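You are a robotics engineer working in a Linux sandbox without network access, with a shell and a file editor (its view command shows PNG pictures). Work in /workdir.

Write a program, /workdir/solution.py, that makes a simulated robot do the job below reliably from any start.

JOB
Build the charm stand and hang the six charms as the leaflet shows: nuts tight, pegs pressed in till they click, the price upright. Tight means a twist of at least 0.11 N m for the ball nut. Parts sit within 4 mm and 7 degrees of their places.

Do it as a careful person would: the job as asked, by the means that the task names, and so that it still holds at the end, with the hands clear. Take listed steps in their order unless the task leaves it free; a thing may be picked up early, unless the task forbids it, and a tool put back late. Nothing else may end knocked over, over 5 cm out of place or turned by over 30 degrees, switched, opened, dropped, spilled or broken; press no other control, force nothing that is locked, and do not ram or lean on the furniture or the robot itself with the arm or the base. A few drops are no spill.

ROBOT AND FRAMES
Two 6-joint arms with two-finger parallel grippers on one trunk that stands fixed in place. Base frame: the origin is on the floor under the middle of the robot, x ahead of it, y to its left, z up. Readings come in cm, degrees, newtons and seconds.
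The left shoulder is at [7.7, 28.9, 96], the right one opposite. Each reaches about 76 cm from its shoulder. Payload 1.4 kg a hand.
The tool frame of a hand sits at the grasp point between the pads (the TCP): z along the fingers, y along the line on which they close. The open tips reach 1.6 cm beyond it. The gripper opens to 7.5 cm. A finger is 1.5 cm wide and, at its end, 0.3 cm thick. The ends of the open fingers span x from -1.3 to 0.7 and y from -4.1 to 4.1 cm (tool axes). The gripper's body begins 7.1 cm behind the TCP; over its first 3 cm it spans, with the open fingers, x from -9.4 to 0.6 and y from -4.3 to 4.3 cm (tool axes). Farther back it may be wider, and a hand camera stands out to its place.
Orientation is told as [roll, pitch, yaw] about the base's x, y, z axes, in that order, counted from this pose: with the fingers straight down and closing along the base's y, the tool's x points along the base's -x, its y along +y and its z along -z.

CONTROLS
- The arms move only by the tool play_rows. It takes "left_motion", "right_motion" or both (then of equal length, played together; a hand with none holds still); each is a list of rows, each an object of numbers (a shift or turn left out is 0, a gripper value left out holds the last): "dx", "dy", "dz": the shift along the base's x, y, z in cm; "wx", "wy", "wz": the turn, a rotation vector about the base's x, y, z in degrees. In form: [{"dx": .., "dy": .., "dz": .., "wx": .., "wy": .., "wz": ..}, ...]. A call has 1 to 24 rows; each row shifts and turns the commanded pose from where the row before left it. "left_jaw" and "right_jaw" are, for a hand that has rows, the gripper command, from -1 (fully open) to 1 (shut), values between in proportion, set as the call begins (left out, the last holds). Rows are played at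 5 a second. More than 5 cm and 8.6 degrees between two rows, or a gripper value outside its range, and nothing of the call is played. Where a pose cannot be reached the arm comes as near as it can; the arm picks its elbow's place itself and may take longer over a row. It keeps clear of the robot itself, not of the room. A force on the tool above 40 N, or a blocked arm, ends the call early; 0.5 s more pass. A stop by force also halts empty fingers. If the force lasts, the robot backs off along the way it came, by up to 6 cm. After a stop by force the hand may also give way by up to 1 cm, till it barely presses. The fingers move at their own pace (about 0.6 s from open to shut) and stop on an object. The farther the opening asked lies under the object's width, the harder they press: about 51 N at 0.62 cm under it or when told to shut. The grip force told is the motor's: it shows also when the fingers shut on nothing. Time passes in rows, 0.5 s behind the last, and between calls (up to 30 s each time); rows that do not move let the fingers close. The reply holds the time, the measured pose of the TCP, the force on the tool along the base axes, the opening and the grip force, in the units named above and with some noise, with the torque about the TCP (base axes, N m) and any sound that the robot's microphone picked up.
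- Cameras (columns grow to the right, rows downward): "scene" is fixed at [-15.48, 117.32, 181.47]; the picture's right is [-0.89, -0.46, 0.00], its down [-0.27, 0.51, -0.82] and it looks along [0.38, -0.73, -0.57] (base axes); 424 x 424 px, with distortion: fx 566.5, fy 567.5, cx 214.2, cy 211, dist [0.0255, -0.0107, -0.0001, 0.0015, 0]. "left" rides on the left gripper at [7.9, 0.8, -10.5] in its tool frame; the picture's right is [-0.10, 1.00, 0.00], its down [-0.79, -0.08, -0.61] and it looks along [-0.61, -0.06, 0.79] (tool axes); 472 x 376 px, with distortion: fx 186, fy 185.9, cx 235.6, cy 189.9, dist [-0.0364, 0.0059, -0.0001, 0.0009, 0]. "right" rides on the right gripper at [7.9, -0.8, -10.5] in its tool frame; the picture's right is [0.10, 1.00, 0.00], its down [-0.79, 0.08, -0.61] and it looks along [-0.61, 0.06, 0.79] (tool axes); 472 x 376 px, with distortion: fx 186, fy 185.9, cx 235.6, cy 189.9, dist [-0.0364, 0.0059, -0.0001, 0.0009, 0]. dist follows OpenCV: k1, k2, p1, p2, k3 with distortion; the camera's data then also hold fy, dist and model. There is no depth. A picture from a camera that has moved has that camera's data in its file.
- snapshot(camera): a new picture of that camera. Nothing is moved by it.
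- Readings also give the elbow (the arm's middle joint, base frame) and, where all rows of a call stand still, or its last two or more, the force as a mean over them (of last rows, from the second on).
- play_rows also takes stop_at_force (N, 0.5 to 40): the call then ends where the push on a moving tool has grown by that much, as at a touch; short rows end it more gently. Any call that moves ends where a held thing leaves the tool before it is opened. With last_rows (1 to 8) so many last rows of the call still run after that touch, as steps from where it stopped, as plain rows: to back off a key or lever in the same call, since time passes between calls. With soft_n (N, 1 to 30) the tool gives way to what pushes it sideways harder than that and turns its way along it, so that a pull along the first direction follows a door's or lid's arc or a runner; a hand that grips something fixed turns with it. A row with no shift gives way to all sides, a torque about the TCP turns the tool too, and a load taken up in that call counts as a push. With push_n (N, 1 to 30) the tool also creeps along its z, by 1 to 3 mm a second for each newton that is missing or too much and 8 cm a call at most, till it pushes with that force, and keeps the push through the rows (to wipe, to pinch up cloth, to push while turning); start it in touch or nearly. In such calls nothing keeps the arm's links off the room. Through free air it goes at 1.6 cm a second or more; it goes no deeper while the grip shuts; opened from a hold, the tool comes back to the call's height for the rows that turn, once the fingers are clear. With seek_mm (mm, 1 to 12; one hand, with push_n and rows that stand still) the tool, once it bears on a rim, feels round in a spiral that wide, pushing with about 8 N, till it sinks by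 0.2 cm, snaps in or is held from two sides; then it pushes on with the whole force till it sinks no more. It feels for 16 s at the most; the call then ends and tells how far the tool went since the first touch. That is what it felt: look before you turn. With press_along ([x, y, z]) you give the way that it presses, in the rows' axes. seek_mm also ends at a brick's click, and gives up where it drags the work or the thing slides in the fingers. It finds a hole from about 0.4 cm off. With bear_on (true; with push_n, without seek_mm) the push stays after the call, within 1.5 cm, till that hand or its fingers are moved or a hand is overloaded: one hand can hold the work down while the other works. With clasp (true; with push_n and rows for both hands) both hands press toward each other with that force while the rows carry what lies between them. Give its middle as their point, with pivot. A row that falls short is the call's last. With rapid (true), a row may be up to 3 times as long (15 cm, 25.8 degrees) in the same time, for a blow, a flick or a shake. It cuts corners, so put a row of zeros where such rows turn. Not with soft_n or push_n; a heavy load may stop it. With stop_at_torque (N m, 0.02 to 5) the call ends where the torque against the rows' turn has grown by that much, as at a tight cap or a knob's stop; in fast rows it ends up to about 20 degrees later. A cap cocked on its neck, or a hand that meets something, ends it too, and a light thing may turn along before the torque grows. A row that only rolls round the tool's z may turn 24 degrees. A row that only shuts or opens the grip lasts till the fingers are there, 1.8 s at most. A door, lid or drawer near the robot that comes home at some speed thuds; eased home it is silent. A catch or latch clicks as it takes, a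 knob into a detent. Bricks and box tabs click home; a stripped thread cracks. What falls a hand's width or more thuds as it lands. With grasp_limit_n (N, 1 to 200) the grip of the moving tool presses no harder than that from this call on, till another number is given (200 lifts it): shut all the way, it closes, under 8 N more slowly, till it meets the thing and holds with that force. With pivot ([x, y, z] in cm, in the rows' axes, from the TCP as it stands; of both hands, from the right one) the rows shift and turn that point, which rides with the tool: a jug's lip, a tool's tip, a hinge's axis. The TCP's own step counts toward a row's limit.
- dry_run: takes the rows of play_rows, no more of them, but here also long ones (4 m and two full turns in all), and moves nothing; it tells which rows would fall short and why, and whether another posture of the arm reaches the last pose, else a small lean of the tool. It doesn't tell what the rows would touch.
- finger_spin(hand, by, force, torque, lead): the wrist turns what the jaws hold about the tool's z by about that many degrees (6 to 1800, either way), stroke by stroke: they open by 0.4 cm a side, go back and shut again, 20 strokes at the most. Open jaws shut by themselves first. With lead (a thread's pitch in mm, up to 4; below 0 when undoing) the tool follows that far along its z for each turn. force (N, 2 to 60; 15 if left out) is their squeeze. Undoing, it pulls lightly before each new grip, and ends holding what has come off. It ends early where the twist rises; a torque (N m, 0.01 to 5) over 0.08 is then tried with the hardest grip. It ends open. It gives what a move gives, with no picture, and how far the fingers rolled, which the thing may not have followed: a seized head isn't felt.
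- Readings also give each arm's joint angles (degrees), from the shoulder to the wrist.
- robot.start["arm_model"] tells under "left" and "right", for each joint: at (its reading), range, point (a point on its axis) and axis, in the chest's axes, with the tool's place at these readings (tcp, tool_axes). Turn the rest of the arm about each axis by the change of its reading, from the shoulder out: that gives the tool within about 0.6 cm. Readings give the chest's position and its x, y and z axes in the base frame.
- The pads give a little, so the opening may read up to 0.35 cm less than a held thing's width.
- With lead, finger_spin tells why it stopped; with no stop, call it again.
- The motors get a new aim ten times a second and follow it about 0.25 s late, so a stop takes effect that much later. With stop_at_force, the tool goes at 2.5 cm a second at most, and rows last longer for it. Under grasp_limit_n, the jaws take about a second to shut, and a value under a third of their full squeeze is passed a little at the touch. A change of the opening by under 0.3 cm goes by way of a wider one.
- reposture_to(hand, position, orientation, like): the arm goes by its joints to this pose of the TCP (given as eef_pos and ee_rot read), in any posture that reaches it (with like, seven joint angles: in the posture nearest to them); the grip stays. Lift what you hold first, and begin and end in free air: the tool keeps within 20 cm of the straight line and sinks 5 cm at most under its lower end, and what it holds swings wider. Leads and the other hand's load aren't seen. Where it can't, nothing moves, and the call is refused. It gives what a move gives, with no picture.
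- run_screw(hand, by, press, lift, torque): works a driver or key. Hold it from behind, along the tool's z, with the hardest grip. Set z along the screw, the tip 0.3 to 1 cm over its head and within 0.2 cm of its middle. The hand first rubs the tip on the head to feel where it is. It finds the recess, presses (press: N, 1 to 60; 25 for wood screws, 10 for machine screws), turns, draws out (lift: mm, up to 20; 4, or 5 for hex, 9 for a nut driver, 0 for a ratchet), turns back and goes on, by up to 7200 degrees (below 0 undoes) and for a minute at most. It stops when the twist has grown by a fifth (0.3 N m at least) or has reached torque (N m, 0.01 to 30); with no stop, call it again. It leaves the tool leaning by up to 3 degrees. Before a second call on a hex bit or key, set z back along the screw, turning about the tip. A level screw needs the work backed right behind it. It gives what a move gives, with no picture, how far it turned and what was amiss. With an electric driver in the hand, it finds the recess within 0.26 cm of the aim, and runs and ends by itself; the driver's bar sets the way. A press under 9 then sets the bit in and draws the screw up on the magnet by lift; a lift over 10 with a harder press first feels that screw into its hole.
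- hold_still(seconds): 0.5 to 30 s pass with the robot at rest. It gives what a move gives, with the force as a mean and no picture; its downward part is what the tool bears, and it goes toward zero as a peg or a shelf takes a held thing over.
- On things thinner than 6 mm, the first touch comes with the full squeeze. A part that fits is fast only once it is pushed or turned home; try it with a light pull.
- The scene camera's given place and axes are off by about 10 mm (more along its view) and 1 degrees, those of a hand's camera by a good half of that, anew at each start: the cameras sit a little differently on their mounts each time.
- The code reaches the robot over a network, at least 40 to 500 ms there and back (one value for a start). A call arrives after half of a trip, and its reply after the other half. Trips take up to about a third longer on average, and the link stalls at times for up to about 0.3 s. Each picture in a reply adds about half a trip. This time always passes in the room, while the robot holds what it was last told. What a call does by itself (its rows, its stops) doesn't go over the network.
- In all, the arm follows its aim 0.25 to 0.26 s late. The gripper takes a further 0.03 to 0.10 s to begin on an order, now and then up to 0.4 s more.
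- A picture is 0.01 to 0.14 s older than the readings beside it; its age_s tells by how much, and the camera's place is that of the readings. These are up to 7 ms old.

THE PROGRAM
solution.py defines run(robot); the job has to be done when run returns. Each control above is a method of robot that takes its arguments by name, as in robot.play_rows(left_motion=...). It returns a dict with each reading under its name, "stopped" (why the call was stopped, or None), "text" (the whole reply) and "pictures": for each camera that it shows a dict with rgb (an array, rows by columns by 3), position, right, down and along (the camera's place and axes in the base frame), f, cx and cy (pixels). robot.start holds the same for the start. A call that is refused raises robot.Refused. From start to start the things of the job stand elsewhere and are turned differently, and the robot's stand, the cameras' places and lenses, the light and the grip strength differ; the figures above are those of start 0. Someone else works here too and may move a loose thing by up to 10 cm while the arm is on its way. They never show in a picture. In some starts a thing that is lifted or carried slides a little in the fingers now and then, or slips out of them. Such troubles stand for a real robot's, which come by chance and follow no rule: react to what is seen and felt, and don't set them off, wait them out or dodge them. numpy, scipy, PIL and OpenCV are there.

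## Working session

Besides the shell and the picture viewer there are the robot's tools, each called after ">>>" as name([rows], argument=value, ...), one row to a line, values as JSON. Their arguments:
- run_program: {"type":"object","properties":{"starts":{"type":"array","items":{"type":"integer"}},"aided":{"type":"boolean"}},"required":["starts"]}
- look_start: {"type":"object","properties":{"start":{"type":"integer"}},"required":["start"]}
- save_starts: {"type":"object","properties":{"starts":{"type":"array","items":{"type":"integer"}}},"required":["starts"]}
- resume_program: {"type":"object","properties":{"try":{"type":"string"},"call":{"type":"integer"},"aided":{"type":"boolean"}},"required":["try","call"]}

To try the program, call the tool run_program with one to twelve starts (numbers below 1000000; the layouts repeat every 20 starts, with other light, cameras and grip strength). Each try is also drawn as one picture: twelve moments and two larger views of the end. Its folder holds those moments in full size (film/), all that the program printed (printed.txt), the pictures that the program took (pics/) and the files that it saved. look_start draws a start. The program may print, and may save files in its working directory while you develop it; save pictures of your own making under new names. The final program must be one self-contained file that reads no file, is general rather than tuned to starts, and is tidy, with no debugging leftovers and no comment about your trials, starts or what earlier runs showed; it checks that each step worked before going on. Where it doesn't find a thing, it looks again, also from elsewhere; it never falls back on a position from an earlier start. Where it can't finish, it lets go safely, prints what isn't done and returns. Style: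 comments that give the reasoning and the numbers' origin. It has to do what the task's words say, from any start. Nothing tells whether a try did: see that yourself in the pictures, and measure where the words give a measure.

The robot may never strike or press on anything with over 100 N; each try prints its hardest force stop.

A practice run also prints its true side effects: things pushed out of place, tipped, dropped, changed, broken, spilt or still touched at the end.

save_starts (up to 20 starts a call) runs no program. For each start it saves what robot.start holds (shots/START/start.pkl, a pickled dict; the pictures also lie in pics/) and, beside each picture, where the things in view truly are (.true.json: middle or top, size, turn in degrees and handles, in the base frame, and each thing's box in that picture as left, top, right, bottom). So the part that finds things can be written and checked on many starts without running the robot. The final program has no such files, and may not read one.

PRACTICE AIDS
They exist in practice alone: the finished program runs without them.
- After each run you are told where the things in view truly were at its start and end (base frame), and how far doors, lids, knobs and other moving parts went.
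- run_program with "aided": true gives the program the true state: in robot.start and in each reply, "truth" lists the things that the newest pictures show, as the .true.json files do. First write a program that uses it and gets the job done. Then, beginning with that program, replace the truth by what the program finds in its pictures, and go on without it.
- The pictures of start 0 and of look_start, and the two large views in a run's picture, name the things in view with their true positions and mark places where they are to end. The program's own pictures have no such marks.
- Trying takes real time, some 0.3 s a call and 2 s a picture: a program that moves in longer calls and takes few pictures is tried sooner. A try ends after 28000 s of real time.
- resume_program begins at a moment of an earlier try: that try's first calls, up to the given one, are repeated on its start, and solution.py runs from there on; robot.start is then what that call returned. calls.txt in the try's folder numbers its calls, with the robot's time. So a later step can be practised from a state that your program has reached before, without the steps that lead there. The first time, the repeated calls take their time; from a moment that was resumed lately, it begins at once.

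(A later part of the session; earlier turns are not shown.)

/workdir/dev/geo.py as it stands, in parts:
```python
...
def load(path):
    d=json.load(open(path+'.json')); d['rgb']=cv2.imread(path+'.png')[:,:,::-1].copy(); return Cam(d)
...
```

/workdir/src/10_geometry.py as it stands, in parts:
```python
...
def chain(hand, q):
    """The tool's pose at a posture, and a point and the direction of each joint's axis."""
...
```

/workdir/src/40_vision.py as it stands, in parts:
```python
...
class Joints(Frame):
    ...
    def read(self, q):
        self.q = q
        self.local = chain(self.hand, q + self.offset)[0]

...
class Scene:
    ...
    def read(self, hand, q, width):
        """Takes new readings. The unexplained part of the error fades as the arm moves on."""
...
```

```bash
cd /workdir; cat src/30_parts.py
```

```text
# ---------------------------------------------------------------- the kit
# The sizes come from fitting these shapes to close pictures of the parts. A part's x
# points to the back of the stand, its y to the left as seen from the front, its z up.

# A material's colour is (log R/G, log G/B) relative to the table's, how far that may stray
# along and across its hue, and the range of its lightness (log G) relative to the table's.
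COLOURS = {
    "walnut": (0.26, 0.20, 0.13, 0.055, -1.9, -0.40),
    "oak": (0.18, 0.27, 0.11, 0.040, -1.2, 0.25),
    "birch": (0.125, 0.225, 0.10, 0.040, -1.3, 0.25),
    "teal": (-0.52, 0.07, 0.25, 0.090, -1.2, 0.30),
    "star": (0.21, 0.95, 0.48, 0.110, -1.3, 0.30),
    "flower": (0.44, -0.08, 0.20, 0.085, -1.5, 0.10),
    "cloud": (-0.28, -0.35, 0.27, 0.110, -1.7, 0.10),
    "butterfly": (0.31, -0.36, 0.24, 0.110, -2.0, -0.20),
    "tree": (-0.28, 0.56, 0.30, 0.120, -1.5, 0.10),
    "house": (0.78, 0.21, 0.32, 0.090, -2.0, -0.30),
    "black": (0.03, 0.04, 0.20, 0.130, -4.0, -0.90),
    "white": (0.02, 0.04, 0.10, 0.060, -0.8, 0.60),
    "steel": (0.005, 0.005, 0.14, 0.090, -1.1, 0.60),
}
M = {name: i for i, name in enumerate(COLOURS)}
PALETTE = np.array(list(COLOURS.values()), np.float32)
CHARMS = ("star", "flower", "cloud", "butterfly", "tree", "house")  # the leaflet's order, from the left

PLINTH_TOP, POST_X, POST_Y, SLOT_X, SLOT_DEPTH = 1.8, 2.2, 14.2, -3.43, 1.1
TENON, POST, STUD = 1.6, 12.5, 3.3            # lengths of a post's three pieces
RAIL_HEIGHT, PEG_PITCH, PEG_Z, DOWEL_Y = 2.4, 4.6, 1.3, 4.6
PIN, PEG_END = 1.15, -4.85                    # a peg's ends, from its shoulder
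DOWEL, HEADER_HEIGHT, RING = 1.5, 4.5, 1.4    # RING is the outer radius of a charm's ring
RING_HEIGHT = {"star": 5.6, "flower": 5.6, "cloud": 4.8, "butterfly": 5.5, "tree": 5.5, "house": 5.5}
CHARM_SLOTS = [(x, y) for x in (-9.0, 0.0, 9.0) for y in (2.8, -2.8)]


def peg_y(i):
    return (2.5 - i) * PEG_PITCH


def lobes(circles, middle):
    """The outline of overlapping (y, z, radius) circles, all round a point within them."""
    t = np.radians(np.arange(0, 360, 10))
    rays = np.column_stack([np.cos(t), np.sin(t)])
    c = np.array(circles)
    along = rays @ (c[:, :2] - middle).T
    square = along ** 2 - ((c[:, :2] - middle) ** 2).sum(1) + c[:, 2] ** 2
    return middle + rays * np.where(square > 0, along + np.sqrt(np.abs(square)), 0).max(1)[:, None]


def mirrored(half):
    """A whole outline from its side with y > 0, given from the bottom to the apex."""
    return half + [(-y, z) for y, z in half[-2::-1]]


def charm_outlines():
    fifths = np.radians(np.arange(90, 450, 36))
    star = [(r * math.cos(t), -3.48 + r * math.sin(t)) for t, r in zip(fifths, itertools.cycle((1.68, 0.75)))]
    petals = [(1.05 * math.cos(t), -3.45 + 1.05 * math.sin(t), 0.6) for t in fifths[::2]]
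    wings = [(s * y, z, r) for s in (1, -1) for y, z, r in ((0.78, -2.7, 0.82), (0.65, -4.15, 0.65))]
    puffs = [(0.9, -3.4, 0.7), (-0.9, -3.4, 0.7), (0, -2.7, 0.9), (0, -3.4, 0.7)]
    return {"star": star,
            "flower": lobes(petals + [(0, -3.45, 0.9)], np.array([0, -3.45])),
            "cloud": lobes(puffs, np.array([0, -3.2])),
            "butterfly": lobes(wings + [(0, -3.3, 0.8)], np.array([0, -3.3])),
            "tree": mirrored([(1.6, -4.8), (0.75, -3.6), (1.2, -3.6), (0, -1.8)]),
            "house": mirrored([(1.25, -4.8), (1.25, -3.4), (1.6, -3.4), (0, -1.8)])}


def kit_shapes():
    walnut, oak, birch = M["walnut"], M["oak"], M["birch"]
    origin = np.zeros(3)
    plinth = Shape().box((-5, -16.2, 0), (5, 16.2, PLINTH_TOP), walnut).slot((SLOT_X, 0, PLINTH_TOP), 0.6, 6.13, walnut)
    rail = Shape().box((-0.9, -16, 0), (0.9, 16, RAIL_HEIGHT), oak)
    header = Shape().box((-0.5, -6.2, 0), (0.5, 6.2, HEADER_HEIGHT), M["teal"])
    for s in (1, -1):
        plinth.slot((POST_X, s * POST_Y, PLINTH_TOP), 1.23, 1.23, walnut)
        rail.bore((0, s * POST_Y, RAIL_HEIGHT), Z, 0.32, oak).bore((0, s * DOWEL_Y, RAIL_HEIGHT), Z, 0.31, oak)
        header.lathe((0, s * DOWEL_Y, 0), Z, [(-DOWEL, 0.28), (0, 0.28)], walnut, (True, False))
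    for i in range(6):
        rail.bore((-0.9, peg_y(i), PEG_Z), -X, 0.3, oak)
    post = Shape().box((-0.9, -0.9, 0), (0.9, 0.9, POST), M["white"]).box((-0.57, -0.57, -TENON), (0.57, 0.57, 0), walnut)
    post.lathe(origin, Z, [(POST, 0.28), (POST + STUD, 0.28)], M["steel"], (False, True))
    peg = Shape().lathe(origin, X, [(0, 0.28), (PIN - 0.1, 0.28), (PIN, 0.2)], walnut, (False, True))
    peg.lathe(origin, X, [(-3.0, 0.44), (0, 0.44)], walnut, (False, True))
    peg.lathe(origin, X, [(PEG_END, 0.47), (-4.5, 0.7), (-4.1, 0.7), (-3.0, 0.44)], walnut, (True, False))
    ball = [(1.1 + 1.3 * math.sin(a), 1.3 * math.cos(a)) for a in np.radians(np.linspace(-57.8, 67.4, 8))]
    charm_rack = Shape().box((-11, -5.5, 0), (11, 5.5, 2.0), birch)
    for x, y in CHARM_SLOTS:
        charm_rack.slot((x, y, 2.0), 1.0, 3.5, birch)
    shapes = {"plinth": plinth, "rail": rail, "header": header, "post": post, "peg": peg, "charm rack": charm_rack,
              "nut": Shape().lathe(origin, Z, ball, walnut),
              "price": Shape().box((-0.25, -3, 0), (0.25, 3, 4.8), M["black"]),
              "kit rack": Shape().box((-2, -6.4, 0), (18.5, 6.4, 2.4), birch),
              "peg rack": Shape().box((-1.23, -12.5, 0), (1.23, 12.5, 1.35), birch)}
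    hoop = circle(X, 10)[0] * RING
    for name, outline in charm_outlines().items():
        shapes[name] = Shape().prism(outline, -0.4, 0.4, M[name], opaque=False)
        shapes[name].solid(cuboid((-0.4, -0.6, -4.0), (0.4, 0.6, -2.9)))
        shapes[name].solid(np.vstack([hoop - 0.12 * X, hoop + 0.12 * X]), opaque=False)
    return shapes


# What each rack holds, and where. The charms' slots are told apart by colour.
RACKS = {"kit rack": {"price": (0, 0, 1.3), "header": (8, 0, 2.4), "post 0": (16.5, 3.5, 2.4), "post 1": (16.5, -3.5, 2.4)},
         "peg rack": {f"peg {i}": (2.19, (2.5 - i) * 4.2, 1.86) for i in range(6)}}

# A finger's two edges that stand out against the room in its own camera's picture, from
# the tip back, with y counted outward from the pad.
FINGER_OUTER = [(0.67, 0.12, 1.67), (0.67, 0.43, 0.01), (0.73, 0.67, -1.49), (0.74, 1.63, -3.79)]
FINGER_INNER = [(-0.33, 0.02, 1.78), (-1.79, 0.0, 0.13), (-4.1, 0.16, -2.49)]


def finger_shape(s):
    """The finger on the side s of the tool's y: a triangular plate that thins towards its tip."""
    def layers(*rows):
        return [(x, s * y, z) for z, back, inner, outer in rows for x in (back, 0.7) for y in (inner, outer)]

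    shape = Shape().solid(layers((1.7, -0.4, 0, 0.2), (-1.5, -3.25, 0.05, 0.75)), spacing=0.45)
    shape.solid(layers((-1.5, -3.25, 0.05, 0.75), (-3, -4.9, 0.15, 1.4)))
    shape.solid(layers((-3, -4.9, 0.15, 1.4), (-4.5, -9.4, 0.2, 2.3), (-6, -9.4, 0.2, 2.6)), spacing=1.0)
    for edge, out in ((FINGER_OUTER, s * Y), (FINGER_INNER, -s * Y)):
        points = np.array(edge) * [1, s, 1]
            shape.straight(a, b, out + 3 * X - 3 * Z, out - 3 * X + 3 * Z, M["black"])
    return shape


def palm_shape():
    """The gripper's slides and motor, and the hand camera on its stalk."""
    ring = circle(Z, 10)[0] * 3.0 - CRANK * X
    shape = Shape().solid(cuboid((-9.4, -4.6, -8.3), (0.6, 4.6, -5.8)), spacing=1.1)
    shape.solid(np.vstack([ring - 8.3 * Z, ring - 20 * Z]), spacing=1.4)
    shape.solid(cuboid((6.8, -2.0, -12.6), (9.6, 2.0, -9.7)), opaque=False, spacing=1.1)
    return shape.solid(cuboid((-1.5, -1, -11.6), (6.8, 1, -10.6)), opaque=False, spacing=1.1)
```

```bash
cd /workdir; cat src/40_vision.py
```

```text
# ---------------------------------------------------------------- pictures


def sample(image, uv):
    count = uv.size // 2
    grid = np.zeros((count // 512 + 1, 512, 2), np.float32)  # remap takes no long rows
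    grid.reshape(-1, 2)[:count] = uv.reshape(-1, 2)
    values = cv2.remap(image, grid, None, cv2.INTER_LINEAR, borderMode=cv2.BORDER_REPLICATE)
    return values.reshape(-1, *image.shape[2:])[:count].reshape(uv.shape[:-1] + image.shape[2:])


def likeness(tint, colour):
    """From 0 to 1: how well tints (two log ratios and lightness) fit rows of the palette."""
    u, v, along, across, darkest, lightest = np.moveaxis(colour, -1, 0)
    size = np.hypot(u, v)
    a = ((tint[..., 0] * u + tint[..., 1] * v) / size - size) / along
    b = (tint[..., 0] * v - tint[..., 1] * u) / (size * across)
    c = np.maximum(np.maximum(darkest - tint[..., 2], tint[..., 2] - lightest), 0) / 0.12
    a *= a
    return np.exp(-0.5 * (a * a + b * b + c * c))


class Picture:
    """A hand camera's picture with its lens."""

    def __init__(self, data, hand):
        self.hand = hand
        self.rgb = np.asarray(data["rgb"], np.float32) / 255
        self.size = np.array(self.rgb.shape[1::-1])
        self.f = np.array([data["f"], data.get("fy", data["f"])])
        self.centre = np.array([data["cx"], data["cy"]])
        self.dist = np.array(data.get("dist", np.zeros(5)), float)
        log = np.log(cv2.GaussianBlur(self.rgb, (0, 0), 0.8) + 0.02)
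        self.tint = np.dstack([log[..., 0] - log[..., 1], log[..., 1] - log[..., 2], log[..., 1]])
        self.maps = {}

    def project(self, Q):
        depth = np.maximum(Q[..., 2], 0.1)
        x, y = Q[..., 0] / depth, Q[..., 1] / depth
        r = np.minimum(x * x + y * y, 4)
        k1, k2, p1, p2 = self.dist[:4]
        k = 1 + r * (k1 + k2 * r)
        uv = np.stack([x * k + 2 * p1 * x * y + p2 * (r + 2 * x * x), y * k + p1 * (r + 2 * y * y) + 2 * p2 * x * y], -1)
        return uv * self.f + self.centre

    def within(self, Q, uv, margin=4):
        return (Q[..., 2] > 2) & (uv > margin).all(-1) & (uv < self.size - 1 - margin).all(-1)

    def map(self, material):
        if material not in self.maps:
            self.maps[material] = likeness(self.tint, PALETTE[material]).astype(np.float32)
        return self.maps[material]

    def lookup(self, Q, material):
        """The likeness to a material at points in the camera's frame; 0 outside the picture."""
        uv = self.project(Q)
        return sample(self.map(material), uv) * self.within(Q, uv, 0)

    def rate(self, probes, poses):
        """For each pose in the camera's frame: the material inside an outline, less that outside it."""
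        points = np.einsum("kij,nj->kni", poses[:, :3, :3], probes[:, :6].reshape(-1, 3)) + poses[:, None, :3, 3]
        points = points.reshape(len(poses), -1, 2, 3).astype(np.float32)
        total = np.zeros(len(poses))
        for material in np.unique(probes[:, 6]).astype(int):
            found = self.lookup(points[:, probes[:, 6] == material], material)
            total += (found[..., 0] * (1 - found[..., 1])).sum(1)
        return total / len(probes)

    def match(self, marks, uv, normal, spread):
        """Looks across each edge for the step of colour that it should make.

        Returns the offset in pixels, a weight, and whether the edge could be seen at all."""
        reach = int(2.5 * spread.max()) + 1
        t = np.arange(-reach - 2, reach + 3.0)
        path = uv[:, None] + t[:, None] * normal[:, None]
        side = 0.8 * normal[:, None, ::-1] * [1, -1]
        rgb = (sample(self.rgb, path) + sample(self.rgb, path + side) + sample(self.rgb, path - side)) / 3
        tint = sample(self.tint, path)
        material, kind = marks[:, 10].astype(int), marks[:, 11, None]
        like = likeness(tint, PALETTE[material][:, None])
        inside, outside = like[:, :-4], like[:, 4:]
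        step = rgb[:, 2:] - rgb[:, :-2]
        size = np.linalg.norm(step, axis=2)
        before, at, after = size[:, :-2], size[:, 1:-1], size[:, 2:]
        peak = (at > before) & (at >= after)
        offset = t[2:-2] + np.where(peak, (before - after) / np.minimum(2 * (before - 2 * at + after), -1e-6), 0)
        pale = (material >= M["white"])[:, None]  # as pale as the room, so anything may lie beyond
        fitting = np.select([kind == HOLE, kind == CREASE, pale],
                            [(0.2 + 0.8 * outside) * (step[:, 1:-1].sum(2) > 0), 0.5 * inside * outside, inside],
                            (0.05 + 0.95 * inside) * (1 - 0.9 * outside))
        score = peak * fitting * at ** 2 / (at ** 2 + 0.05 ** 2) * np.exp(-0.5 * (offset / spread[:, None]) ** 2)
        best = score.argmax(1)
        rows = np.arange(len(best))
        weight = score[rows, best] ** 2 / (score.sum(1) + 0.05)
        middle = [reach, reach + 4]
        dark = likeness(tint[:, middle], PALETTE[M["black"]]).min(1) > 0.5
        blends = (like[:, middle].min(1) > 0.4) & (kind[:, 0] == OUTLINE)
        return offset[rows, best], weight, ~dark & ~blends


# ---------------------------------------------------------------- the estimate
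# The readings are off by degrees, but mostly through a constant offset in each joint. One
# Kalman filter holds those offsets, the cameras' seats and the pose of each thing, and is
# corrected by the things' edges in every picture. So a held part and its hole are always
# placed by the same measure.

SLACK = np.array([0.1, 0.1, 0.1, 0.2, 0.2, 0.2])  # what constant offsets leave unexplained at the tool
JOINT_OFFSETS = np.array([1.0, 2.0, 2.0, 3.5, 2.5, 4.0])


def twist(d):
    return pose(d[:3], rot(d[3:]))


def twists(d):
    poses = np.tile(np.eye(4), (len(d), 1, 1))
    poses[:, :3, :3] = Rotation.from_rotvec(d[:, 3:], degrees=True).as_matrix()
    poses[:, :3, 3] = d[:, :3]
    return poses


def carry(T):
    """Turns a small shift and turn of a frame into those of the frame in which T is its pose."""
    R, (x, y, z) = T[:3, :3], np.radians(T[:3, 3])
    A = np.zeros((6, 6))
    A[:3, :3] = A[3:, 3:] = R
    A[:3, 3:] = np.array([[0, -z, y], [z, 0, -x], [-y, x, 0]]) @ R
    return A


class Frame:
    """A thing, hand or camera, with its pose in its parent's frame."""

    def __init__(self, name, shape=None, parent=None, local=None):
        self.name, self.shape, self.parent = name, shape, parent
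        self.local = np.eye(4) if local is None else local
        self.rows = None       # its six places in the filter
        self.seen = 0          # edge points that the last picture could show
        self.agreement = 0.0   # the share of them that were where they should be

    @property
    def pose(self):
        return self.local if self.parent is None else self.parent.pose @ self.local

    def under(self, other):
        return self is other or (self.parent is not None and self.parent.under(other))

    def response(self, n):
        """How it moves, in its own axes, with each of the filter's n numbers."""
        J = np.zeros((6, n)) if self.parent is None else carry(inv(self.local)) @ self.parent.response(n)
        if self.rows is not None:
            J[:, self.rows] += np.eye(6)
        return J

    def nudge(self, d):
        self.local = self.local @ twist(d)


class Joints(Frame):
    """The end of an arm: its joint readings plus their offsets."""

    def __init__(self, hand):
        super().__init__(hand + " joints")
        self.hand, self.q, self.offset = hand, np.zeros(6), np.zeros(6)

    def read(self, q):
        self.q = q
        self.local = chain(self.hand, q + self.offset)[0]

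    def response(self, n):
        J = np.zeros((6, n))
        J[:, self.rows] = np.kron(np.eye(2), self.local[:3, :3].T) @ jacobian(self.hand, self.q + self.offset)
        return J

    def nudge(self, d):
        self.offset = self.offset + d
        self.read(self.q)


class Scene:
    """All that is known about where things are."""

    def __init__(self, mounts):
        self.shapes = kit_shapes()
        self.frames, self.things = [], {}
        self.cov = np.zeros((0, 0))
        self.white = {}
        self.random = np.random.default_rng(0)
        self.joints, self.tools, self.eyes, self.fingers = {}, {}, {}, {}
        palm = palm_shape()
        for hand in HANDS:
            self.joints[hand] = self.track(Joints(hand), JOINT_OFFSETS)
            self.tools[hand] = self.track(Frame(hand, palm, self.joints[hand]), SLACK)
            self.eyes[hand] = self.track(Frame(hand + " camera", None, self.tools[hand], mounts[hand]),
                                         [0.5, 0.5, 0.8, 0.6, 0.6, 0.6])
            self.fingers[hand] = [Frame(hand + " finger", finger_shape(s), self.tools[hand]) for s in (1, -1)]

    def __getitem__(self, name):
        return self.things[name]

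    def track(self, frame, spread):
        frame.rows = slice(len(self.cov), len(self.cov) + 6)
        self.cov = np.pad(self.cov, (0, 6))
        self.frames.append(frame)
        self.doubt(frame, spread)
        return frame

    def doubt(self, frame, spread):
        self.cov[frame.rows, frame.rows] += np.diag(np.square(spread))

    def put(self, name, parent, local, spread):
        """Enters a thing, or gives it a new parent and pose."""
        if name not in self.things:
            shape = self.shapes.get(name) or self.shapes[name.split()[0]]
            self.things[name] = self.track(Frame(name, shape), np.zeros(6))
        thing = self.things[name]
        thing.parent, thing.local = parent, local.copy()
        self.cov[thing.rows] = self.cov[:, thing.rows] = 0
        self.doubt(thing, spread)
        return thing

    def read(self, hand, q, width):
        """Takes new readings. The unexplained part of the error fades as the arm moves on."""
        joints, tool_frame = self.joints[hand], self.tools[hand]
        moved = norm(q - joints.q)
        keep = math.exp(-moved / 60 - 0.05 * min(moved, 1))
        joints.read(q)
        tool_frame.local = between(np.eye(4), tool_frame.local, keep)
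        self.cov[tool_frame.rows] *= keep
        self.cov[:, tool_frame.rows] *= keep
        self.doubt(tool_frame, SLACK * math.sqrt(1 - keep ** 2))
        self.doubt(joints, np.full(6, 0.004 * math.sqrt(moved)))
        for s, finger in zip((1, -1), self.fingers[hand]):
            finger.local = pose(s * width / 2 * Y)

    def relative(self, frame, other):
        """How frame moves against other, in other's axes, with each of the filter's numbers."""
        n = len(self.cov)
        return carry(inv(other.pose) @ frame.pose) @ frame.response(n) - other.response(n)

    def uncertainty(self, frame, other, point=(0, 0, 0)):
        """Standard deviations, along frame's axes, of its point against other."""
        J = carry(pose(-np.asarray(point, float))) @ self.relative(other, frame)
        return np.sqrt(np.diag(J @ self.cov @ J.T))

    def bodies(self):
        return [*self.things.values(), *self.tools.values(), *self.fingers["left"], *self.fingers["right"]]

    def balance(self, pic):
        """Takes out the camera's colour cast, which the table in its first picture gives."""
        if pic.hand not in self.white:
            grid = np.stack(np.meshgrid(np.arange(30.0, 70), np.arange(-35.0, 35), [TABLE]), -1).reshape(-1, 3)
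            Q = apply(inv(self.eyes[pic.hand].pose), grid)
            uv = pic.project(Q)
            tints = sample(pic.tint, uv[pic.within(Q, uv)][None])[0]
            self.white[pic.hand] = np.median(tints[tints[:, 2] > np.percentile(tints[:, 2], 55)], axis=0)
        pic.tint -= self.white[pic.hand]

    def marks(self, pic, things):
        """Points about 3 pixels apart on the visible edges: rows as from Shape.edges, and whose they are."""
        camera = self.eyes[pic.hand].pose
        to_camera = inv(camera)
        rows, points = [np.zeros((0, 13))], [np.zeros((0, 3))]
        for i, thing in enumerate(things):
            T = to_camera @ thing.pose
            E = thing.shape.edges(inv(T)[:3, 3])
            Q = apply(T, E[:, :3])
            uv = pic.project(Q)
            length = np.linalg.norm(pic.project(Q + 0.01 * E[:, 3:6] @ T[:3, :3].T) - uv, axis=1) * 100 * E[:, 9]
            keep = pic.within(Q, uv) & (np.diff(np.floor(np.cumsum(np.minimum(length, 3)) / 3), prepend=0) > 0)
            rows.append(np.column_stack([E[keep], np.full(keep.sum(), i)]))
            points.append(Q[keep])
        rows, points = np.vstack(rows), np.vstack(points)
        rays, free = unit(points), np.ones(len(rows), bool)
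        for body in self.bodies():
            T = to_camera @ body.pose
            back = inv(T)
            own = np.array([thing is body for thing in things])[rows[:, 12].astype(int)]
            gripper = body.name not in self.things
            for planes, middle, radius, opaque in body.shape.solids:
                middle = apply(T, middle)
                near = free & (np.linalg.norm(np.cross(rays, middle), axis=1) < radius + 0.3) & ~(own & gripper)
                if opaque and near.any():
                    # The gripper is taken a little larger, so that its edges aren't mistaken for a part's.
                    free[near] = ~blocked(back[:3, 3], apply(back, points[near]), planes, 0.15 if gripper else -0.02)
        return rows[free]

    def linearise(self, pic, things, marks):
        """Where the marks fall in the picture, their normals, their depth and their response."""
        eye = self.eyes[pic.hand]
        to_camera = inv(eye.pose)
        owner = marks[:, 12].astype(int)
        T = np.array([to_camera @ thing.pose for thing in things])[owner]
        Q, tangent, out = np.einsum("nij,nkj->kni", T[:, :3, :3], marks[:, :9].reshape(-1, 3, 3))
        Q = Q + T[:, :3, 3]
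        uv = pic.project(Q)
        lens = np.stack([(pic.project(Q + 0.01 * axis) - uv) * 100 for axis in np.eye(3)], -1)
        normal = unit(np.einsum("nij,nj->ni", lens, tangent)[:, ::-1] * [1, -1])
        G = np.einsum("ni,nij->nj", normal, lens)
        sign = np.where((G * out).sum(1) < 0, -1, 1)[:, None]
        G = sign * np.hstack([G, np.radians(np.cross(Q, G))])
        J = np.zeros((len(marks), len(self.cov)))
        for i in np.unique(owner):
            J[owner == i] = G[owner == i] @ self.relative(things[i], eye)
        return uv, normal * sign, Q[:, 2], J

    def correct(self, J, offset, weight, moved):
        """One step of the iterated filter; moved is how far the earlier steps went."""
        used = np.nonzero(J.any(0))[0]
        J, cov = J[:, used], self.cov[:, used]
        information = J.T @ (J * weight[:, None])
        gain = np.linalg.solve(np.eye(len(used)) + cov[used] @ information, cov.T).T
        total = gain @ (J.T @ (weight * offset) + information @ moved[used])
        for frame in self.frames:
            frame.nudge((total - moved)[frame.rows])
        return total, gain @ information @ cov.T

    def fit(self, pic, things, widest=4.0, moved=None):
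        """Draws the estimate onto the picture, first by a wide search and then by a narrow one."""
        moved = np.zeros(len(self.cov)) if moved is None else moved
        for thing in things:
            thing.seen, thing.agreement = 0, 0.0
        for turn in range(7):
            if turn in (0, 3):
                marks = self.marks(pic, things)
                if len(marks) < 8:
                    return
            uv, normal, depth, J = self.linearise(pic, things, marks)
            if turn in (0, 3):
                expected = np.sqrt(((J @ self.cov) * J).sum(1) + 1)
            spread = np.maximum(np.minimum(1.5 * expected, widest) * 0.72 ** turn, 1.0)
            offset, weight, visible = pic.match(marks, uv, normal, spread)
            owner = marks[:, 12].astype(int)
            # The errors along one thing's edges go together, so many points count for less each.
            crowd = 1 + np.bincount(owner)[owner] / 30
            variance = (0.3 ** 2 + (0.02 * pic.f[0] / depth) ** 2 + 0.1 * (spread - 1) ** 2) * crowd
            moved, gained = self.correct(J, offset, weight / variance, moved)
        self.cov -= (gained + gained.T) / 2
        telling = visible & (marks[:, 11] == OUTLINE)
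        for i, thing in enumerate(things):
            own = telling & (owner == i)
            thing.seen = int(own.sum())
            thing.agreement = float((weight[own] > 0.2).mean()) if thing.seen else 0.0

    def probes(self, pic, things, frame, margin, most=70, eye=None):
        """Pairs of points just inside and outside the coloured outlines, in frame's axes.

        With eye, a point in those axes, they are all taken, not only those that pic should show."""
        if eye is None:
            marks = self.marks(pic, things)
        rows = []
        for i, thing in enumerate(things):
            T = inv(frame.pose) @ thing.pose
            E = marks[marks[:, 12] == i] if eye is None else thing.shape.edges(apply(inv(T), eye))
            E = E[(E[:, 11] == OUTLINE) & (E[:, 10] < M["white"])]
            P, out = apply(T, E[:, :3]), E[:, 6:9] @ T[:3, :3].T
            rows.append(np.column_stack([P - min(margin, 0.45) * out, P + margin * out, E[:, 10], E[:, 9]]))
        rows = np.vstack(rows)
        if len(rows) > most:
            share = np.cumsum(np.ones(len(rows)) if eye is None else rows[:, 7])
            rows = rows[np.searchsorted(share, (np.arange(most) + 0.5) * share[-1] / most)]
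        return rows

    def climb(self, pic, probes, start, spread, rounds=4, tries=200):
        """A random search for the best pose near start, in ever smaller steps."""
        for i in range(rounds):
            steps = self.random.normal(size=(tries, 6)) * spread * 0.55 ** i
            steps[0] = 0
            poses = start @ twists(steps)
            rating = pic.rate(probes, poses)
            start = poses[rating.argmax()]
        return start, rating.max()

    def aim(self, pic, things):
        """Turns a camera whose direction is still vague until the known things fall into place."""
        eye, moved = self.eyes[pic.hand], np.zeros(len(self.cov))
        probes = self.probes(pic, things, eye, 0.8, 120)
        if len(probes) < 20:
            return moved
        turn = self.climb(pic, probes, np.eye(4), [0, 0, 0, 4, 4, 3], 4, 700)[0]
        marks = self.marks(pic, things)
        uv, normal, _, J = self.linearise(pic, things, marks)
        points = np.array([apply(turn @ inv(eye.pose) @ things[int(m[12])].pose, m[:3]) for m in marks])
        offset = ((pic.project(points) - uv) * normal).sum(1)
        return self.correct(J, offset, np.full(len(marks), 0.02), moved)[0]

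    def seat(self, pic):
        """Finds how the camera sits on its hand from where the open fingers show."""
        eye, fingers = self.eyes[pic.hand], self.fingers[pic.hand]
        probes = self.probes(pic, fingers, eye, 0.25, 80)
        T = self.climb(pic, probes, np.eye(4), [0.6, 0.6, 0.9, 0, 0, 0], 5, 400)[0]
        moved = np.zeros(len(self.cov))
        moved[eye.rows][:3] = -T[:3, 3]
        eye.nudge(moved[eye.rows])
        self.fit(pic, fingers, 3.0, moved)
        return min(finger.agreement for finger in fingers) > 0.6

    def family(self, thing):
        return [other for other in self.things.values() if other.under(thing)]

    def search(self, pic, things, places, headings):
        """The best pose on the table for things[0] and what it carries, and its rating."""
        camera = self.eyes[pic.hand].pose
        to_camera = inv(camera)
        found = []
        for angle in headings:
            eye = rot([0, 0, -angle]) @ (camera[:3, 3] - places.mean(0))
            probes = self.probes(pic, things, things[0], 1.0, 40, eye)
            poses = np.tile(flat(0, 0, angle), (len(places), 1, 1))
            poses[:, :3, 3] = places
            rating = pic.rate(probes, to_camera @ poses)
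            found += [(rating[i], poses[i]) for i in np.argsort(-rating)[:2]]
        best = None, 0.0
        for _, T in sorted(found, key=lambda f: -f[0])[:6]:
            probes = self.probes(pic, things, things[0], 0.5, 90, apply(inv(T), camera[:3, 3]))
            T, rating = self.climb(pic, probes, to_camera @ T, [0.7, 0.7, 0, 0, 0, 3 * (len(headings) > 1)], 3, 80)
            best = max(best, (camera @ T, rating), key=lambda f: f[1])
        return best
```

```bash
cd /workdir; cat src/45_finding.py; cat dev/t1.py; cat dev/off.py; cat dev/arm0.py
```

```text
# ---------------------------------------------------------------- finding things

LOOSE = ("plinth", "kit rack", "peg rack", "rail", "charm rack", "nut 0", "nut 1")
ON_TABLE = np.array([1.0, 1.0, 0, 0, 0, 2.5])  # the ways in which a thing slides, per cm
IN_RACK = np.array([0.03, 0.03, 0.02, 0.4, 0.4, 0.7])


def table_grid(step, x=(24, 78), y=(-62, 45)):
    return np.stack(np.meshgrid(np.arange(*x, step), np.arange(*y, step), [TABLE]), -1).reshape(-1, 3)


class Kit(Scene):
    """The scene, with ways to find the kit in it and to keep up with it."""

    def __init__(self, mounts):
        super().__init__(mounts)
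        self.slot_colours = np.zeros((6, 6))

    def clearance(self, points, but=(), things=None):
        """About how far points are from the nearest known thing."""
        least = np.full(len(points), np.inf)
        for thing in things or self.things.values():
            if not any(thing.under(other) for other in but):
                local = apply(inv(thing.pose), points)
                for planes, *_ in thing.shape.solids:
                    least = np.minimum(least, (local @ planes[:, :3].T + planes[:, 3]).max(1))
        return least

    def colour_at(self, pic, points, material):
        return pic.lookup(apply(inv(self.eyes[pic.hand].pose), points)[None], material)[0]

    def charm_colours(self, pic, rack):
        """How much of each charm's colour shows over each slot of the rack at that pose."""
        spots = np.array([[(x - 0.2, y + dy, z) for dy in (-0.8, -0.4, 0, 0.4, 0.8) for z in (2.2, 2.6, 3.0)]
                          for x, y in CHARM_SLOTS]).reshape(-1, 3)
        return np.array([self.colour_at(pic, apply(rack, spots), M[name]).reshape(6, -1).mean(1) for name in CHARMS])

    def sort_charms(self, pic):
        rack = self["charm rack"]
        self.slot_colours += self.charm_colours(pic, rack.pose)
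        for name, slot in zip(CHARMS, linear_sum_assignment(-self.slot_colours)[1]):
            place = pose([*CHARM_SLOTS[slot], RING_HEIGHT[name]])
            if name not in self.things or gap(self[name].local, place)[0] > 2:
                self.put(name, rack, place, IN_RACK * [4, 3, 2, 3, 5, 3])

    def darkness(self, pic, thing, T):
        """How much darker the thing's openings are than the wood round them, were it at T."""
        S = thing.shape.sharp[thing.shape.sharp[:, 14] > 0]
        Q = apply(inv(self.eyes[pic.hand].pose) @ T, np.stack([S[:, :3] - 0.3 * S[:, 9:12], S[:, :3] + 0.5 * S[:, 9:12]]))
        uv = pic.project(Q)
        light = sample(pic.tint, uv)[..., 2]
        return float((np.clip(light[1] - light[0], -0.4, 0.4) * pic.within(Q, uv).all(0) * S[:, 12]).sum())

    def discover(self, pic, name):
        """Looks all over the table for a thing that isn't known yet."""
        nut = name.startswith("nut")
        thing = Frame(name, self.shapes["nut" if nut else name])
        held = [Frame(part, self.shapes[part.split()[0]], thing, pose(p)) for part, p in RACKS.get(name, {}).items()]
        places = table_grid(0.6 if nut else 1.0)
        material = int(thing.shape.sharp[0, 13])
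        coloured = np.max([self.colour_at(pic, places + [dx, 0, 1.5], material) for dx in (0, 3 * (name in RACKS))], 0)
        places = places[coloured > 0.25]
        places = places[self.clearance(places + Z) > 1.0]
        if not len(places):
            return False
        # The kit faces the robot, more or less; only the plinth is alike enough to lie either way round.
        T, rating = self.search(pic, [thing] + held, places, [0] if nut else np.arange(-75, 76, 6))
        DEBUG and print("   ",name,round(rating,2),T is not None and T[:2,3])
        if rating < (0.6 if nut else 0.4):
            return False
        if name == "kit rack":
            board = apply(T, [(7.5, y, z) for y in np.arange(-5, 6) for z in (3.2, 6.2)])
            if self.colour_at(pic, board, M["teal"]).mean() < 0.4:
                return False
        if name == "charm rack" and (self.charm_colours(pic, T).max(1) > 0.1).sum() < 3:
            return False
        thing = self.put(name, None, flat(*T[:2, 3], heading(T)), ON_TABLE * [3, 3, 0, 0, 0, 0 if nut else 2])
        for part in held:
            self.put(part.name, thing, part.local, IN_RACK * ([6, 1, 1, 0, 1, 1] if name == "peg rack" else 1))
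        return True


exec(open('/workdir/dev/off.py').read())
ims=[]; seats={}; DD=[]
for st in map(int,sys.argv[1:]):
    L=[e for e in pickle.load(open(f'/workdir/runs/008_start{st}/log.pkl','rb')) if 'snap' in e]; TP=truth_poses(tr(st))
    mounts={e['snap']:inv(readT(e['r'],e['snap']))@camT(e['pic']) for e in L[:2]}
    t=time.time(); K=Kit(mounts); print('start',st,round(time.time()-t,2))
    for i,e in enumerate(L):
        t=time.time()
        for h in HANDS: K.read(h,posture(h,readT(e['r'],h))[0],e['r'][h+'_gripper_width'])
        h=e['snap']; pic=Picture(e['pic'],h); K.balance(pic); moved=None; new=[]
        if i<2:
            if os.environ.get('NOSEAT'): K2=Kit(mounts); K2.joints[h].read(K.joints[h].q); K2.read(h,K.joints[h].q,7.5); K2.seat(pic); seats[h]=K2.eyes[h].local
            else: print('seat',K.seat(pic),end=' ')
        s=K.uncertainty(K['plinth'],K.eyes[h]) if 'plinth' in K.things else np.zeros(6)
        before=inv(K.eyes[h].pose)@K['plinth'].pose if 'plinth' in K.things else None
        if K.things and s[3:].max()>1: moved=K.aim(pic,list(K.things.values()))
        for n in LOOSE:
            if n not in K.things and K.discover(pic,n): new.append(n)
        if moved is not None: moved=np.pad(moved,(0,len(K.cov)-len(moved)))
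        K.fit(pic,list(K.things.values()),moved=moved)
        if 'charm rack' in K.things: K.sort_charms(pic)
        inn=''
        if before is not None: d=inv(before)@inv(K.eyes[h].pose)@K['plinth'].pose; d=inv(K['plinth'].pose)@K.eyes[h].pose@before@inv(K['plinth'].pose)@K.eyes[h].pose; d=inv(inv(K.eyes[h].pose)@K['plinth'].pose)@before; inn=f'inn {d[:3,3]} {rotvec(d)} sd {s[:3]}'
        if i<5 or len(sys.argv)<4: print(i,h,f'{time.time()-t:.2f}s',new,inn,' '.join(f'{n[:5]}:{K[n].agreement:.2f}' for n in LOOSE if n in K.things and K[n].seen>8))
        if i in(0,1,2) and len(sys.argv)<4 or i==2: ims.append(draw(K,pic))
    out=[]
    for h in seats: DD.append(np.r_[(inv(seats[h])@K.eyes[h].local)[:3,3],np.sqrt(np.diag(K.cov)[K.eyes[h].rows][:3])])
    for n in LOOSE:
        if n not in K.things: out.append(n+' MISSING'); continue
        c=[m for m in TP if m[:3]==n[:3]]; G=TP['plinth']@inv(K['plinth'].pose) if st!=5 else np.eye(4)
        d=min((inv(TP[m])@G@K[n].pose for m in c),key=lambda d:norm(d[:3,3])); out.append(f'{n} {d[:2,3]} {heading(d) if n[0]!="n" else 0:.1f}')
    print(*out,'abs',(K['plinth'].pose-TP['plinth'])[:2,3]); print([n for n in CHARMS if n in K.things and tuple(K[n].local[:2,3].round())!=dict(flower=(-9,3),tree=(-9,-3),butterfly=(0,3),star=(0,-3),house=(9,3),cloud=(9,-3))[n]],*[K.joints[h].offset for h in HANDS])
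sheet(ims,2 if len(ims)<7 else 3,'/workdir/v/a.png')
if DD: print(np.array(DD),np.mean(DD,0),np.std(DD,0))
"""Offline helpers."""
import os; os.environ['OPENBLAS_NUM_THREADS']='1'
import sys,glob,pickle,json,time
DEBUG=os.environ.get("DBG")
for f in sorted(glob.glob('/workdir/src/[1-4]*.py')): exec(compile(open(f).read(),f,'exec'))
np.set_printoptions(precision=2,suppress=True,linewidth=170)
def readT(r,h): return pose(r[h+'_eef_pos'],Rotation.from_euler('xyz',r[h+'_ee_rot'],degrees=True).as_matrix()@DOWN)
def camT(d): return pose(d['position'],Rotation.from_matrix(np.array([d['right'],d['down'],d['along']]).T).as_matrix())
def tr(st): return json.load(open(f'/workdir/shots/{st%20}/pics/000_scene.true.json'))['things']
def truth_poses(tr):
    G=lambda n:[t for t in tr if n in t['name']]
    F=lambda t:flat(*t['centre'][:2],t['yaw']+90)
    P={'plinth':F(G('plinth')[0]),'rail':F(G('rail')[0]),'nut 0':F(G('nut')[0]),'nut 1':F(G('nut')[1])}
    p=np.array(G('price')[0]['centre']);q=np.mean([t['centre'] for t in G('post')],0)
    P['kit rack']=flat(p[0],p[1],math.degrees(math.atan2(q[1]-p[1],q[0]-p[0])))
    c=lambda n:np.array(G(n)[0]['centre']); m=np.mean([t['centre'] for t in tr if t['name'].endswith('charm')],0)
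    d=c('house')+c('cloud')-c('flower')-c('tree'); P['charm rack']=flat(m[0],m[1],math.degrees(math.atan2(d[1],d[0])))
    P['peg rack']=F(G('charm peg')[0])@pose([-.34,-10.5,0])
    return P
def draw(K,pic,sc=2,extra=True):
    im=cv2.resize((pic.rgb[:,:,::-1]*255).astype(np.uint8),None,fx=sc,fy=sc,interpolation=cv2.INTER_CUBIC)
    th=list(K.things.values())+(K.fingers[pic.hand] if extra else []); m=K.marks(pic,th)
    if len(m):
        uv,n,_,_=K.linearise(pic,th,m); o,w,v=pic.match(m,uv,n,np.ones(len(m)))
        for u,k,ww,vv in zip(uv,m[:,11],w,v): cv2.circle(im,tuple(np.int32((u+.5)*sc*16-8)),11,(0,255,0) if ww>.2 else (0,0,255) if vv and k==0 else (255,128,0),-1,cv2.LINE_AA,4)
    return np.ascontiguousarray(im[::-1,::-1])
def sheet(ims,cols,f):
    ims=list(ims)+[0*ims[0]]*(-len(ims)%cols); cv2.imwrite(f,np.vstack([np.hstack(ims[i:i+cols]) for i in range(0,len(ims),cols)]))
from geo import *
import time
class Bot:
    def __init__(s,robot):
        s.robot=robot; s.r=robot.start; s.log=[]; s.f=open('log.txt','w')
        s.cmd={h:s.read(h) for h in('left','right')}
    def p(s,*a): print(*a,file=s.f,flush=True)
    def read(s,h): return pose(from_rpy(s.r[h+'_ee_rot']),s.r[h+'_eef_pos'])
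    def rows(s,h,Ts,tag='',**k):
        A=s.cmd[h]; rows=[]
        for T in Ts:
            d=T[:3,3]-A[:3,3]; w=rvec(T[:3,:3]@A[:3,:3].T); A=T
            rows.append(dict(dx=d[0],dy=d[1],dz=d[2],wx=w[0],wy=w[1],wz=w[2]))
        if 'jaw' in k: k[h+'_jaw']=k.pop('jaw')
        s.r=r=s.robot.play_rows(**{h+'_motion':rows},**k)
        s.cmd[h]=T.copy(); M=s.read(h)
        s.p('GO',tag,h,T[:3,3],'t',r['clock'],r['stopped'],'eq',ik(h,M)[0]-ik(h,T)[0],'e',M[:3,3]-T[:3,3],'F',r[h+'_contact_force'],'w',r[h+'_gripper_width'])
        extra=[l for l in r['text'].split('\n') if not l.startswith(('clock','left','right','chest'))]
        if extra: s.p('   ',extra)
        s.log.append(dict(tag=tag,h=h,cmd=T.copy(),r={a:b for a,b in r.items() if a!='pictures'}))
        return r
    def go(s,h,T,step=4,hold=0,**k):
        A=s.cmd[h]; d=T[:3,3]-A[:3,3]; w=rvec(T[:3,:3]@A[:3,:3].T)
        n=int(max(1,np.ceil(np.linalg.norm(d)/step),np.ceil(np.linalg.norm(w)/8)))
        if not ok(h,T): s.p('!! unreachable',ik(h,T)); return
        return s.rows(h,[pose(rot(w*i/n)@A[:3,:3],A[:3,3]+d*i/n) for i in range(1,n+1)]+[T]*hold,**k)
    def snap(s,c,tag=''):
        r=s.robot.snapshot(camera=c); s.truth=r.get('truth')
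        s.log.append(dict(tag=tag,snap=c,pic=r['pictures'][c],truth=s.truth,r={a:b for a,b in s.r.items() if a!='pictures'}))
        return Cam(r['pictures'][c])
    def save(s): pickle.dump(s.log,open('log.pkl','wb'))
```

```bash
cd /workdir; cat > dev/fr.py <<'E'
exec(open('/workdir/dev/off.py').read())
D={}
for st in (0,3,15):
    for h,i,b,c,r,F in pickle.load(open(f'/workdir/runs/011_start{st}/fr.pkl','rb')): D.setdefault((st,h),[]).append((i,b,c,r))
def grav(h,q):
    T,P,A=chain(h,q)
    # moment arms (cm) of three lumped masses about each joint
    pts=[(P[1]+P[2])/2,(P[2]+P[3])/2,P[3],P[4]+6*T[:3,2]]
    first=[1,2,3,5]
    return np.array([[np.cross(p-P[j],-Z)@A[j] if j<=f else 0 for j in range(6)] for p,f in zip(pts,first)])
for k,L in D.items():
    h=k[1]; print(k,len(L))
    for j in range(6):
        rows=[];y=[]
        for i,b,c,r in L:
            if abs(r[j]-b[j])<0.3: continue
            s=np.sign(r[j]-b[j]); g=grav(h,c)[:,j]@[1.5,1.0,0.7,1.0]/100*9.81
            rows.append([s,1,g,s*abs(g),s*(i==0)]); y.append(c[j]-r[j])
        A=np.array(rows);y=np.array(y)
        out=[]
        for cols in ([0],[0,1],[0,1,2],[0,1,2,3],[0,1,2,3,4]):
            w=np.linalg.lstsq(A[:,cols],y,rcond=None)[0]; out.append(np.std(y-A[:,cols]@w))
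        print('  j',j+1,len(y),'sd',np.array(out),'w',np.round(w,3),'g',np.round([A[:,2].min(),A[:,2].max()],1))
E
python3 dev/fr.py
```

```text
(0, 'left') 88
  j 1 64 sd [0.15 0.15 0.15 0.15 0.15] w [ 0.41  0.02  0.    0.   -0.01] g [0. 0.]
  j 2 53 sd [0.37 0.37 0.35 0.21 0.17] w [ 0.26  0.22 -0.04  0.1   0.26] g [-1.4 10.5]
  j 3 60 sd [0.41 0.41 0.41 0.4  0.39] w [-0.75  0.35 -0.1   0.28  0.17] g [5.3 6.6]
  j 4 61 sd [0.33 0.33 0.32 0.31 0.3 ] w [ 0.52 -0.05  0.05  0.34  0.18] g [0.2 1.3]
  j 5 64 sd [0.19 0.19 0.19 0.19 0.19] w [ 0.72 -0.01 -0.19  0.3   0.02] g [-0.3  0.2]
  j 6 53 sd [0.17 0.17 0.17 0.17 0.16] w [ 0.71 -0.05 -0.    0.    0.06] g [-0.  0.]
(0, 'right') 88
  j 1 65 sd [0.16 0.16 0.16 0.16 0.15] w [0.27 0.01 0.   0.   0.05] g [0. 0.]
  j 2 58 sd [0.39 0.39 0.38 0.25 0.23] w [ 0.29  0.14 -0.02  0.09  0.19] g [-0.7 10.9]
  j 3 62 sd [0.34 0.34 0.34 0.33 0.32] w [-0.67  0.71 -0.12  0.26  0.11] g [5.8 6.7]
  j 4 66 sd [0.43 0.43 0.41 0.4  0.4 ] w [ 0.38  0.06 -0.41  0.43  0.16] g [0.4 1.3]
  j 5 59 sd [0.22 0.22 0.22 0.22 0.22] w [ 0.66  0.   -0.25  0.29  0.05] g [-0.3  0.2]
  j 6 67 sd [0.19 0.19 0.19 0.19 0.19] w [ 0.51  0.03 -0.    0.    0.05] g [-0.  0.]
(3, 'left') 88
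  j 1 70 sd [1.12 1.12 1.12 1.12 1.12] w [ 0.55 -0.41  0.    0.    0.2 ] g [0. 0.]
  j 2 61 sd [1.6  1.6  1.44 1.44 1.43] w [ 0.39 -2.35  0.26  0.06 -0.28] g [ 0.8 11.5]
  j 3 67 sd [1.37 1.37 1.35 1.35 1.35] w [ 1.58 -3.87  0.67 -0.17  0.17] g [5.4 6.6]
  j 4 60 sd [1.31 1.31 1.29 1.27 1.23] w [ 0.1  -0.36  0.81  0.58  0.72] g [0.1 1.3]
  j 5 61 sd [2.12 2.12 2.07 2.07 2.07] w [ 0.74 -1.03 -3.87  0.07 -0.07] g [-0.4  0.1]
  j 6 63 sd [1.32 1.32 1.32 1.32 1.3 ] w [ 0.41  0.42 -0.    0.    0.48] g [-0.  0.]
(3, 'right') 88
  j 1 66 sd [3.45 3.45 3.45 3.45 3.44] w [0.05 1.41 0.   0.   0.55] g [0. 0.]
  j 2 66 sd [1.67 1.67 1.66 1.66 1.66] w [ 0.86 -0.92  0.07  0.01  0.  ] g [-0.6 11.6]
  j 3 70 sd [1.51 1.51 1.51 1.51 1.51] w [ 0.42 -0.21  0.05  0.06 -0.1 ] g [5.4 6.6]
  j 4 61 sd [1.71 1.71 1.55 1.54 1.53] w [ 0.16  1.56 -2.42  0.75  0.15] g [0.  1.3]
  j 5 69 sd [4.4  4.4  4.33 4.32 4.32] w [0.45 1.9  7.36 3.66 0.12] g [-0.3  0.2]
  j 6 61 sd [1.99 1.99 1.99 1.99 1.98] w [ 0.7   0.41 -0.    0.   -0.18] g [-0.  0.]
(15, 'left') 88
  j 1 63 sd [0.17 0.17 0.17 0.17 0.17] w [0.39 0.02 0.   0.   0.08] g [0. 0.]
  j 2 60 sd [0.32 0.32 0.32 0.21 0.19] w [ 0.35 -0.25 -0.02  0.09  0.2 ] g [ 0.  11.4]
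  j 3 61 sd [0.5  0.5  0.49 0.47 0.44] w [-1.3   1.96 -0.3   0.34  0.36] g [5.3 6.7]
  j 4 60 sd [0.45 0.45 0.44 0.42 0.42] w [ 0.75 -0.43  0.29  0.34  0.05] g [0.1 1.3]
  j 5 61 sd [0.25 0.25 0.25 0.24 0.24] w [ 0.62 -0.05 -0.77 -1.08  0.01] g [-0.2  0.2]
  j 6 57 sd [0.18 0.18 0.18 0.18 0.17] w [0.6  0.04 0.   0.   0.07] g [-0.  0.]
(15, 'right') 88
  j 1 63 sd [0.18 0.18 0.18 0.18 0.18] w [0.39 0.06 0.   0.   0.06] g [0. 0.]
  j 2 65 sd [0.35 0.35 0.34 0.23 0.23] w [ 0.38 -0.   -0.03  0.09  0.05] g [-0.4 10.8]
  j 3 57 sd [0.39 0.39 0.39 0.38 0.37] w [-0.74  0.96 -0.16  0.27  0.13] g [5.5 6.6]
  j 4 72 sd [0.28 0.28 0.28 0.27 0.27] w [ 0.68 -0.19 -0.06  0.33  0.03] g [0.1 1.3]
  j 5 73 sd [0.24 0.24 0.22 0.22 0.21] w [ 0.51  0.14 -1.09  0.95 -0.1 ] g [-0.2  0.1]
  j 6 62 sd [0.15 0.15 0.15 0.15 0.15] w [ 0.51 -0.04  0.    0.    0.04] g [-0.  0.]
```

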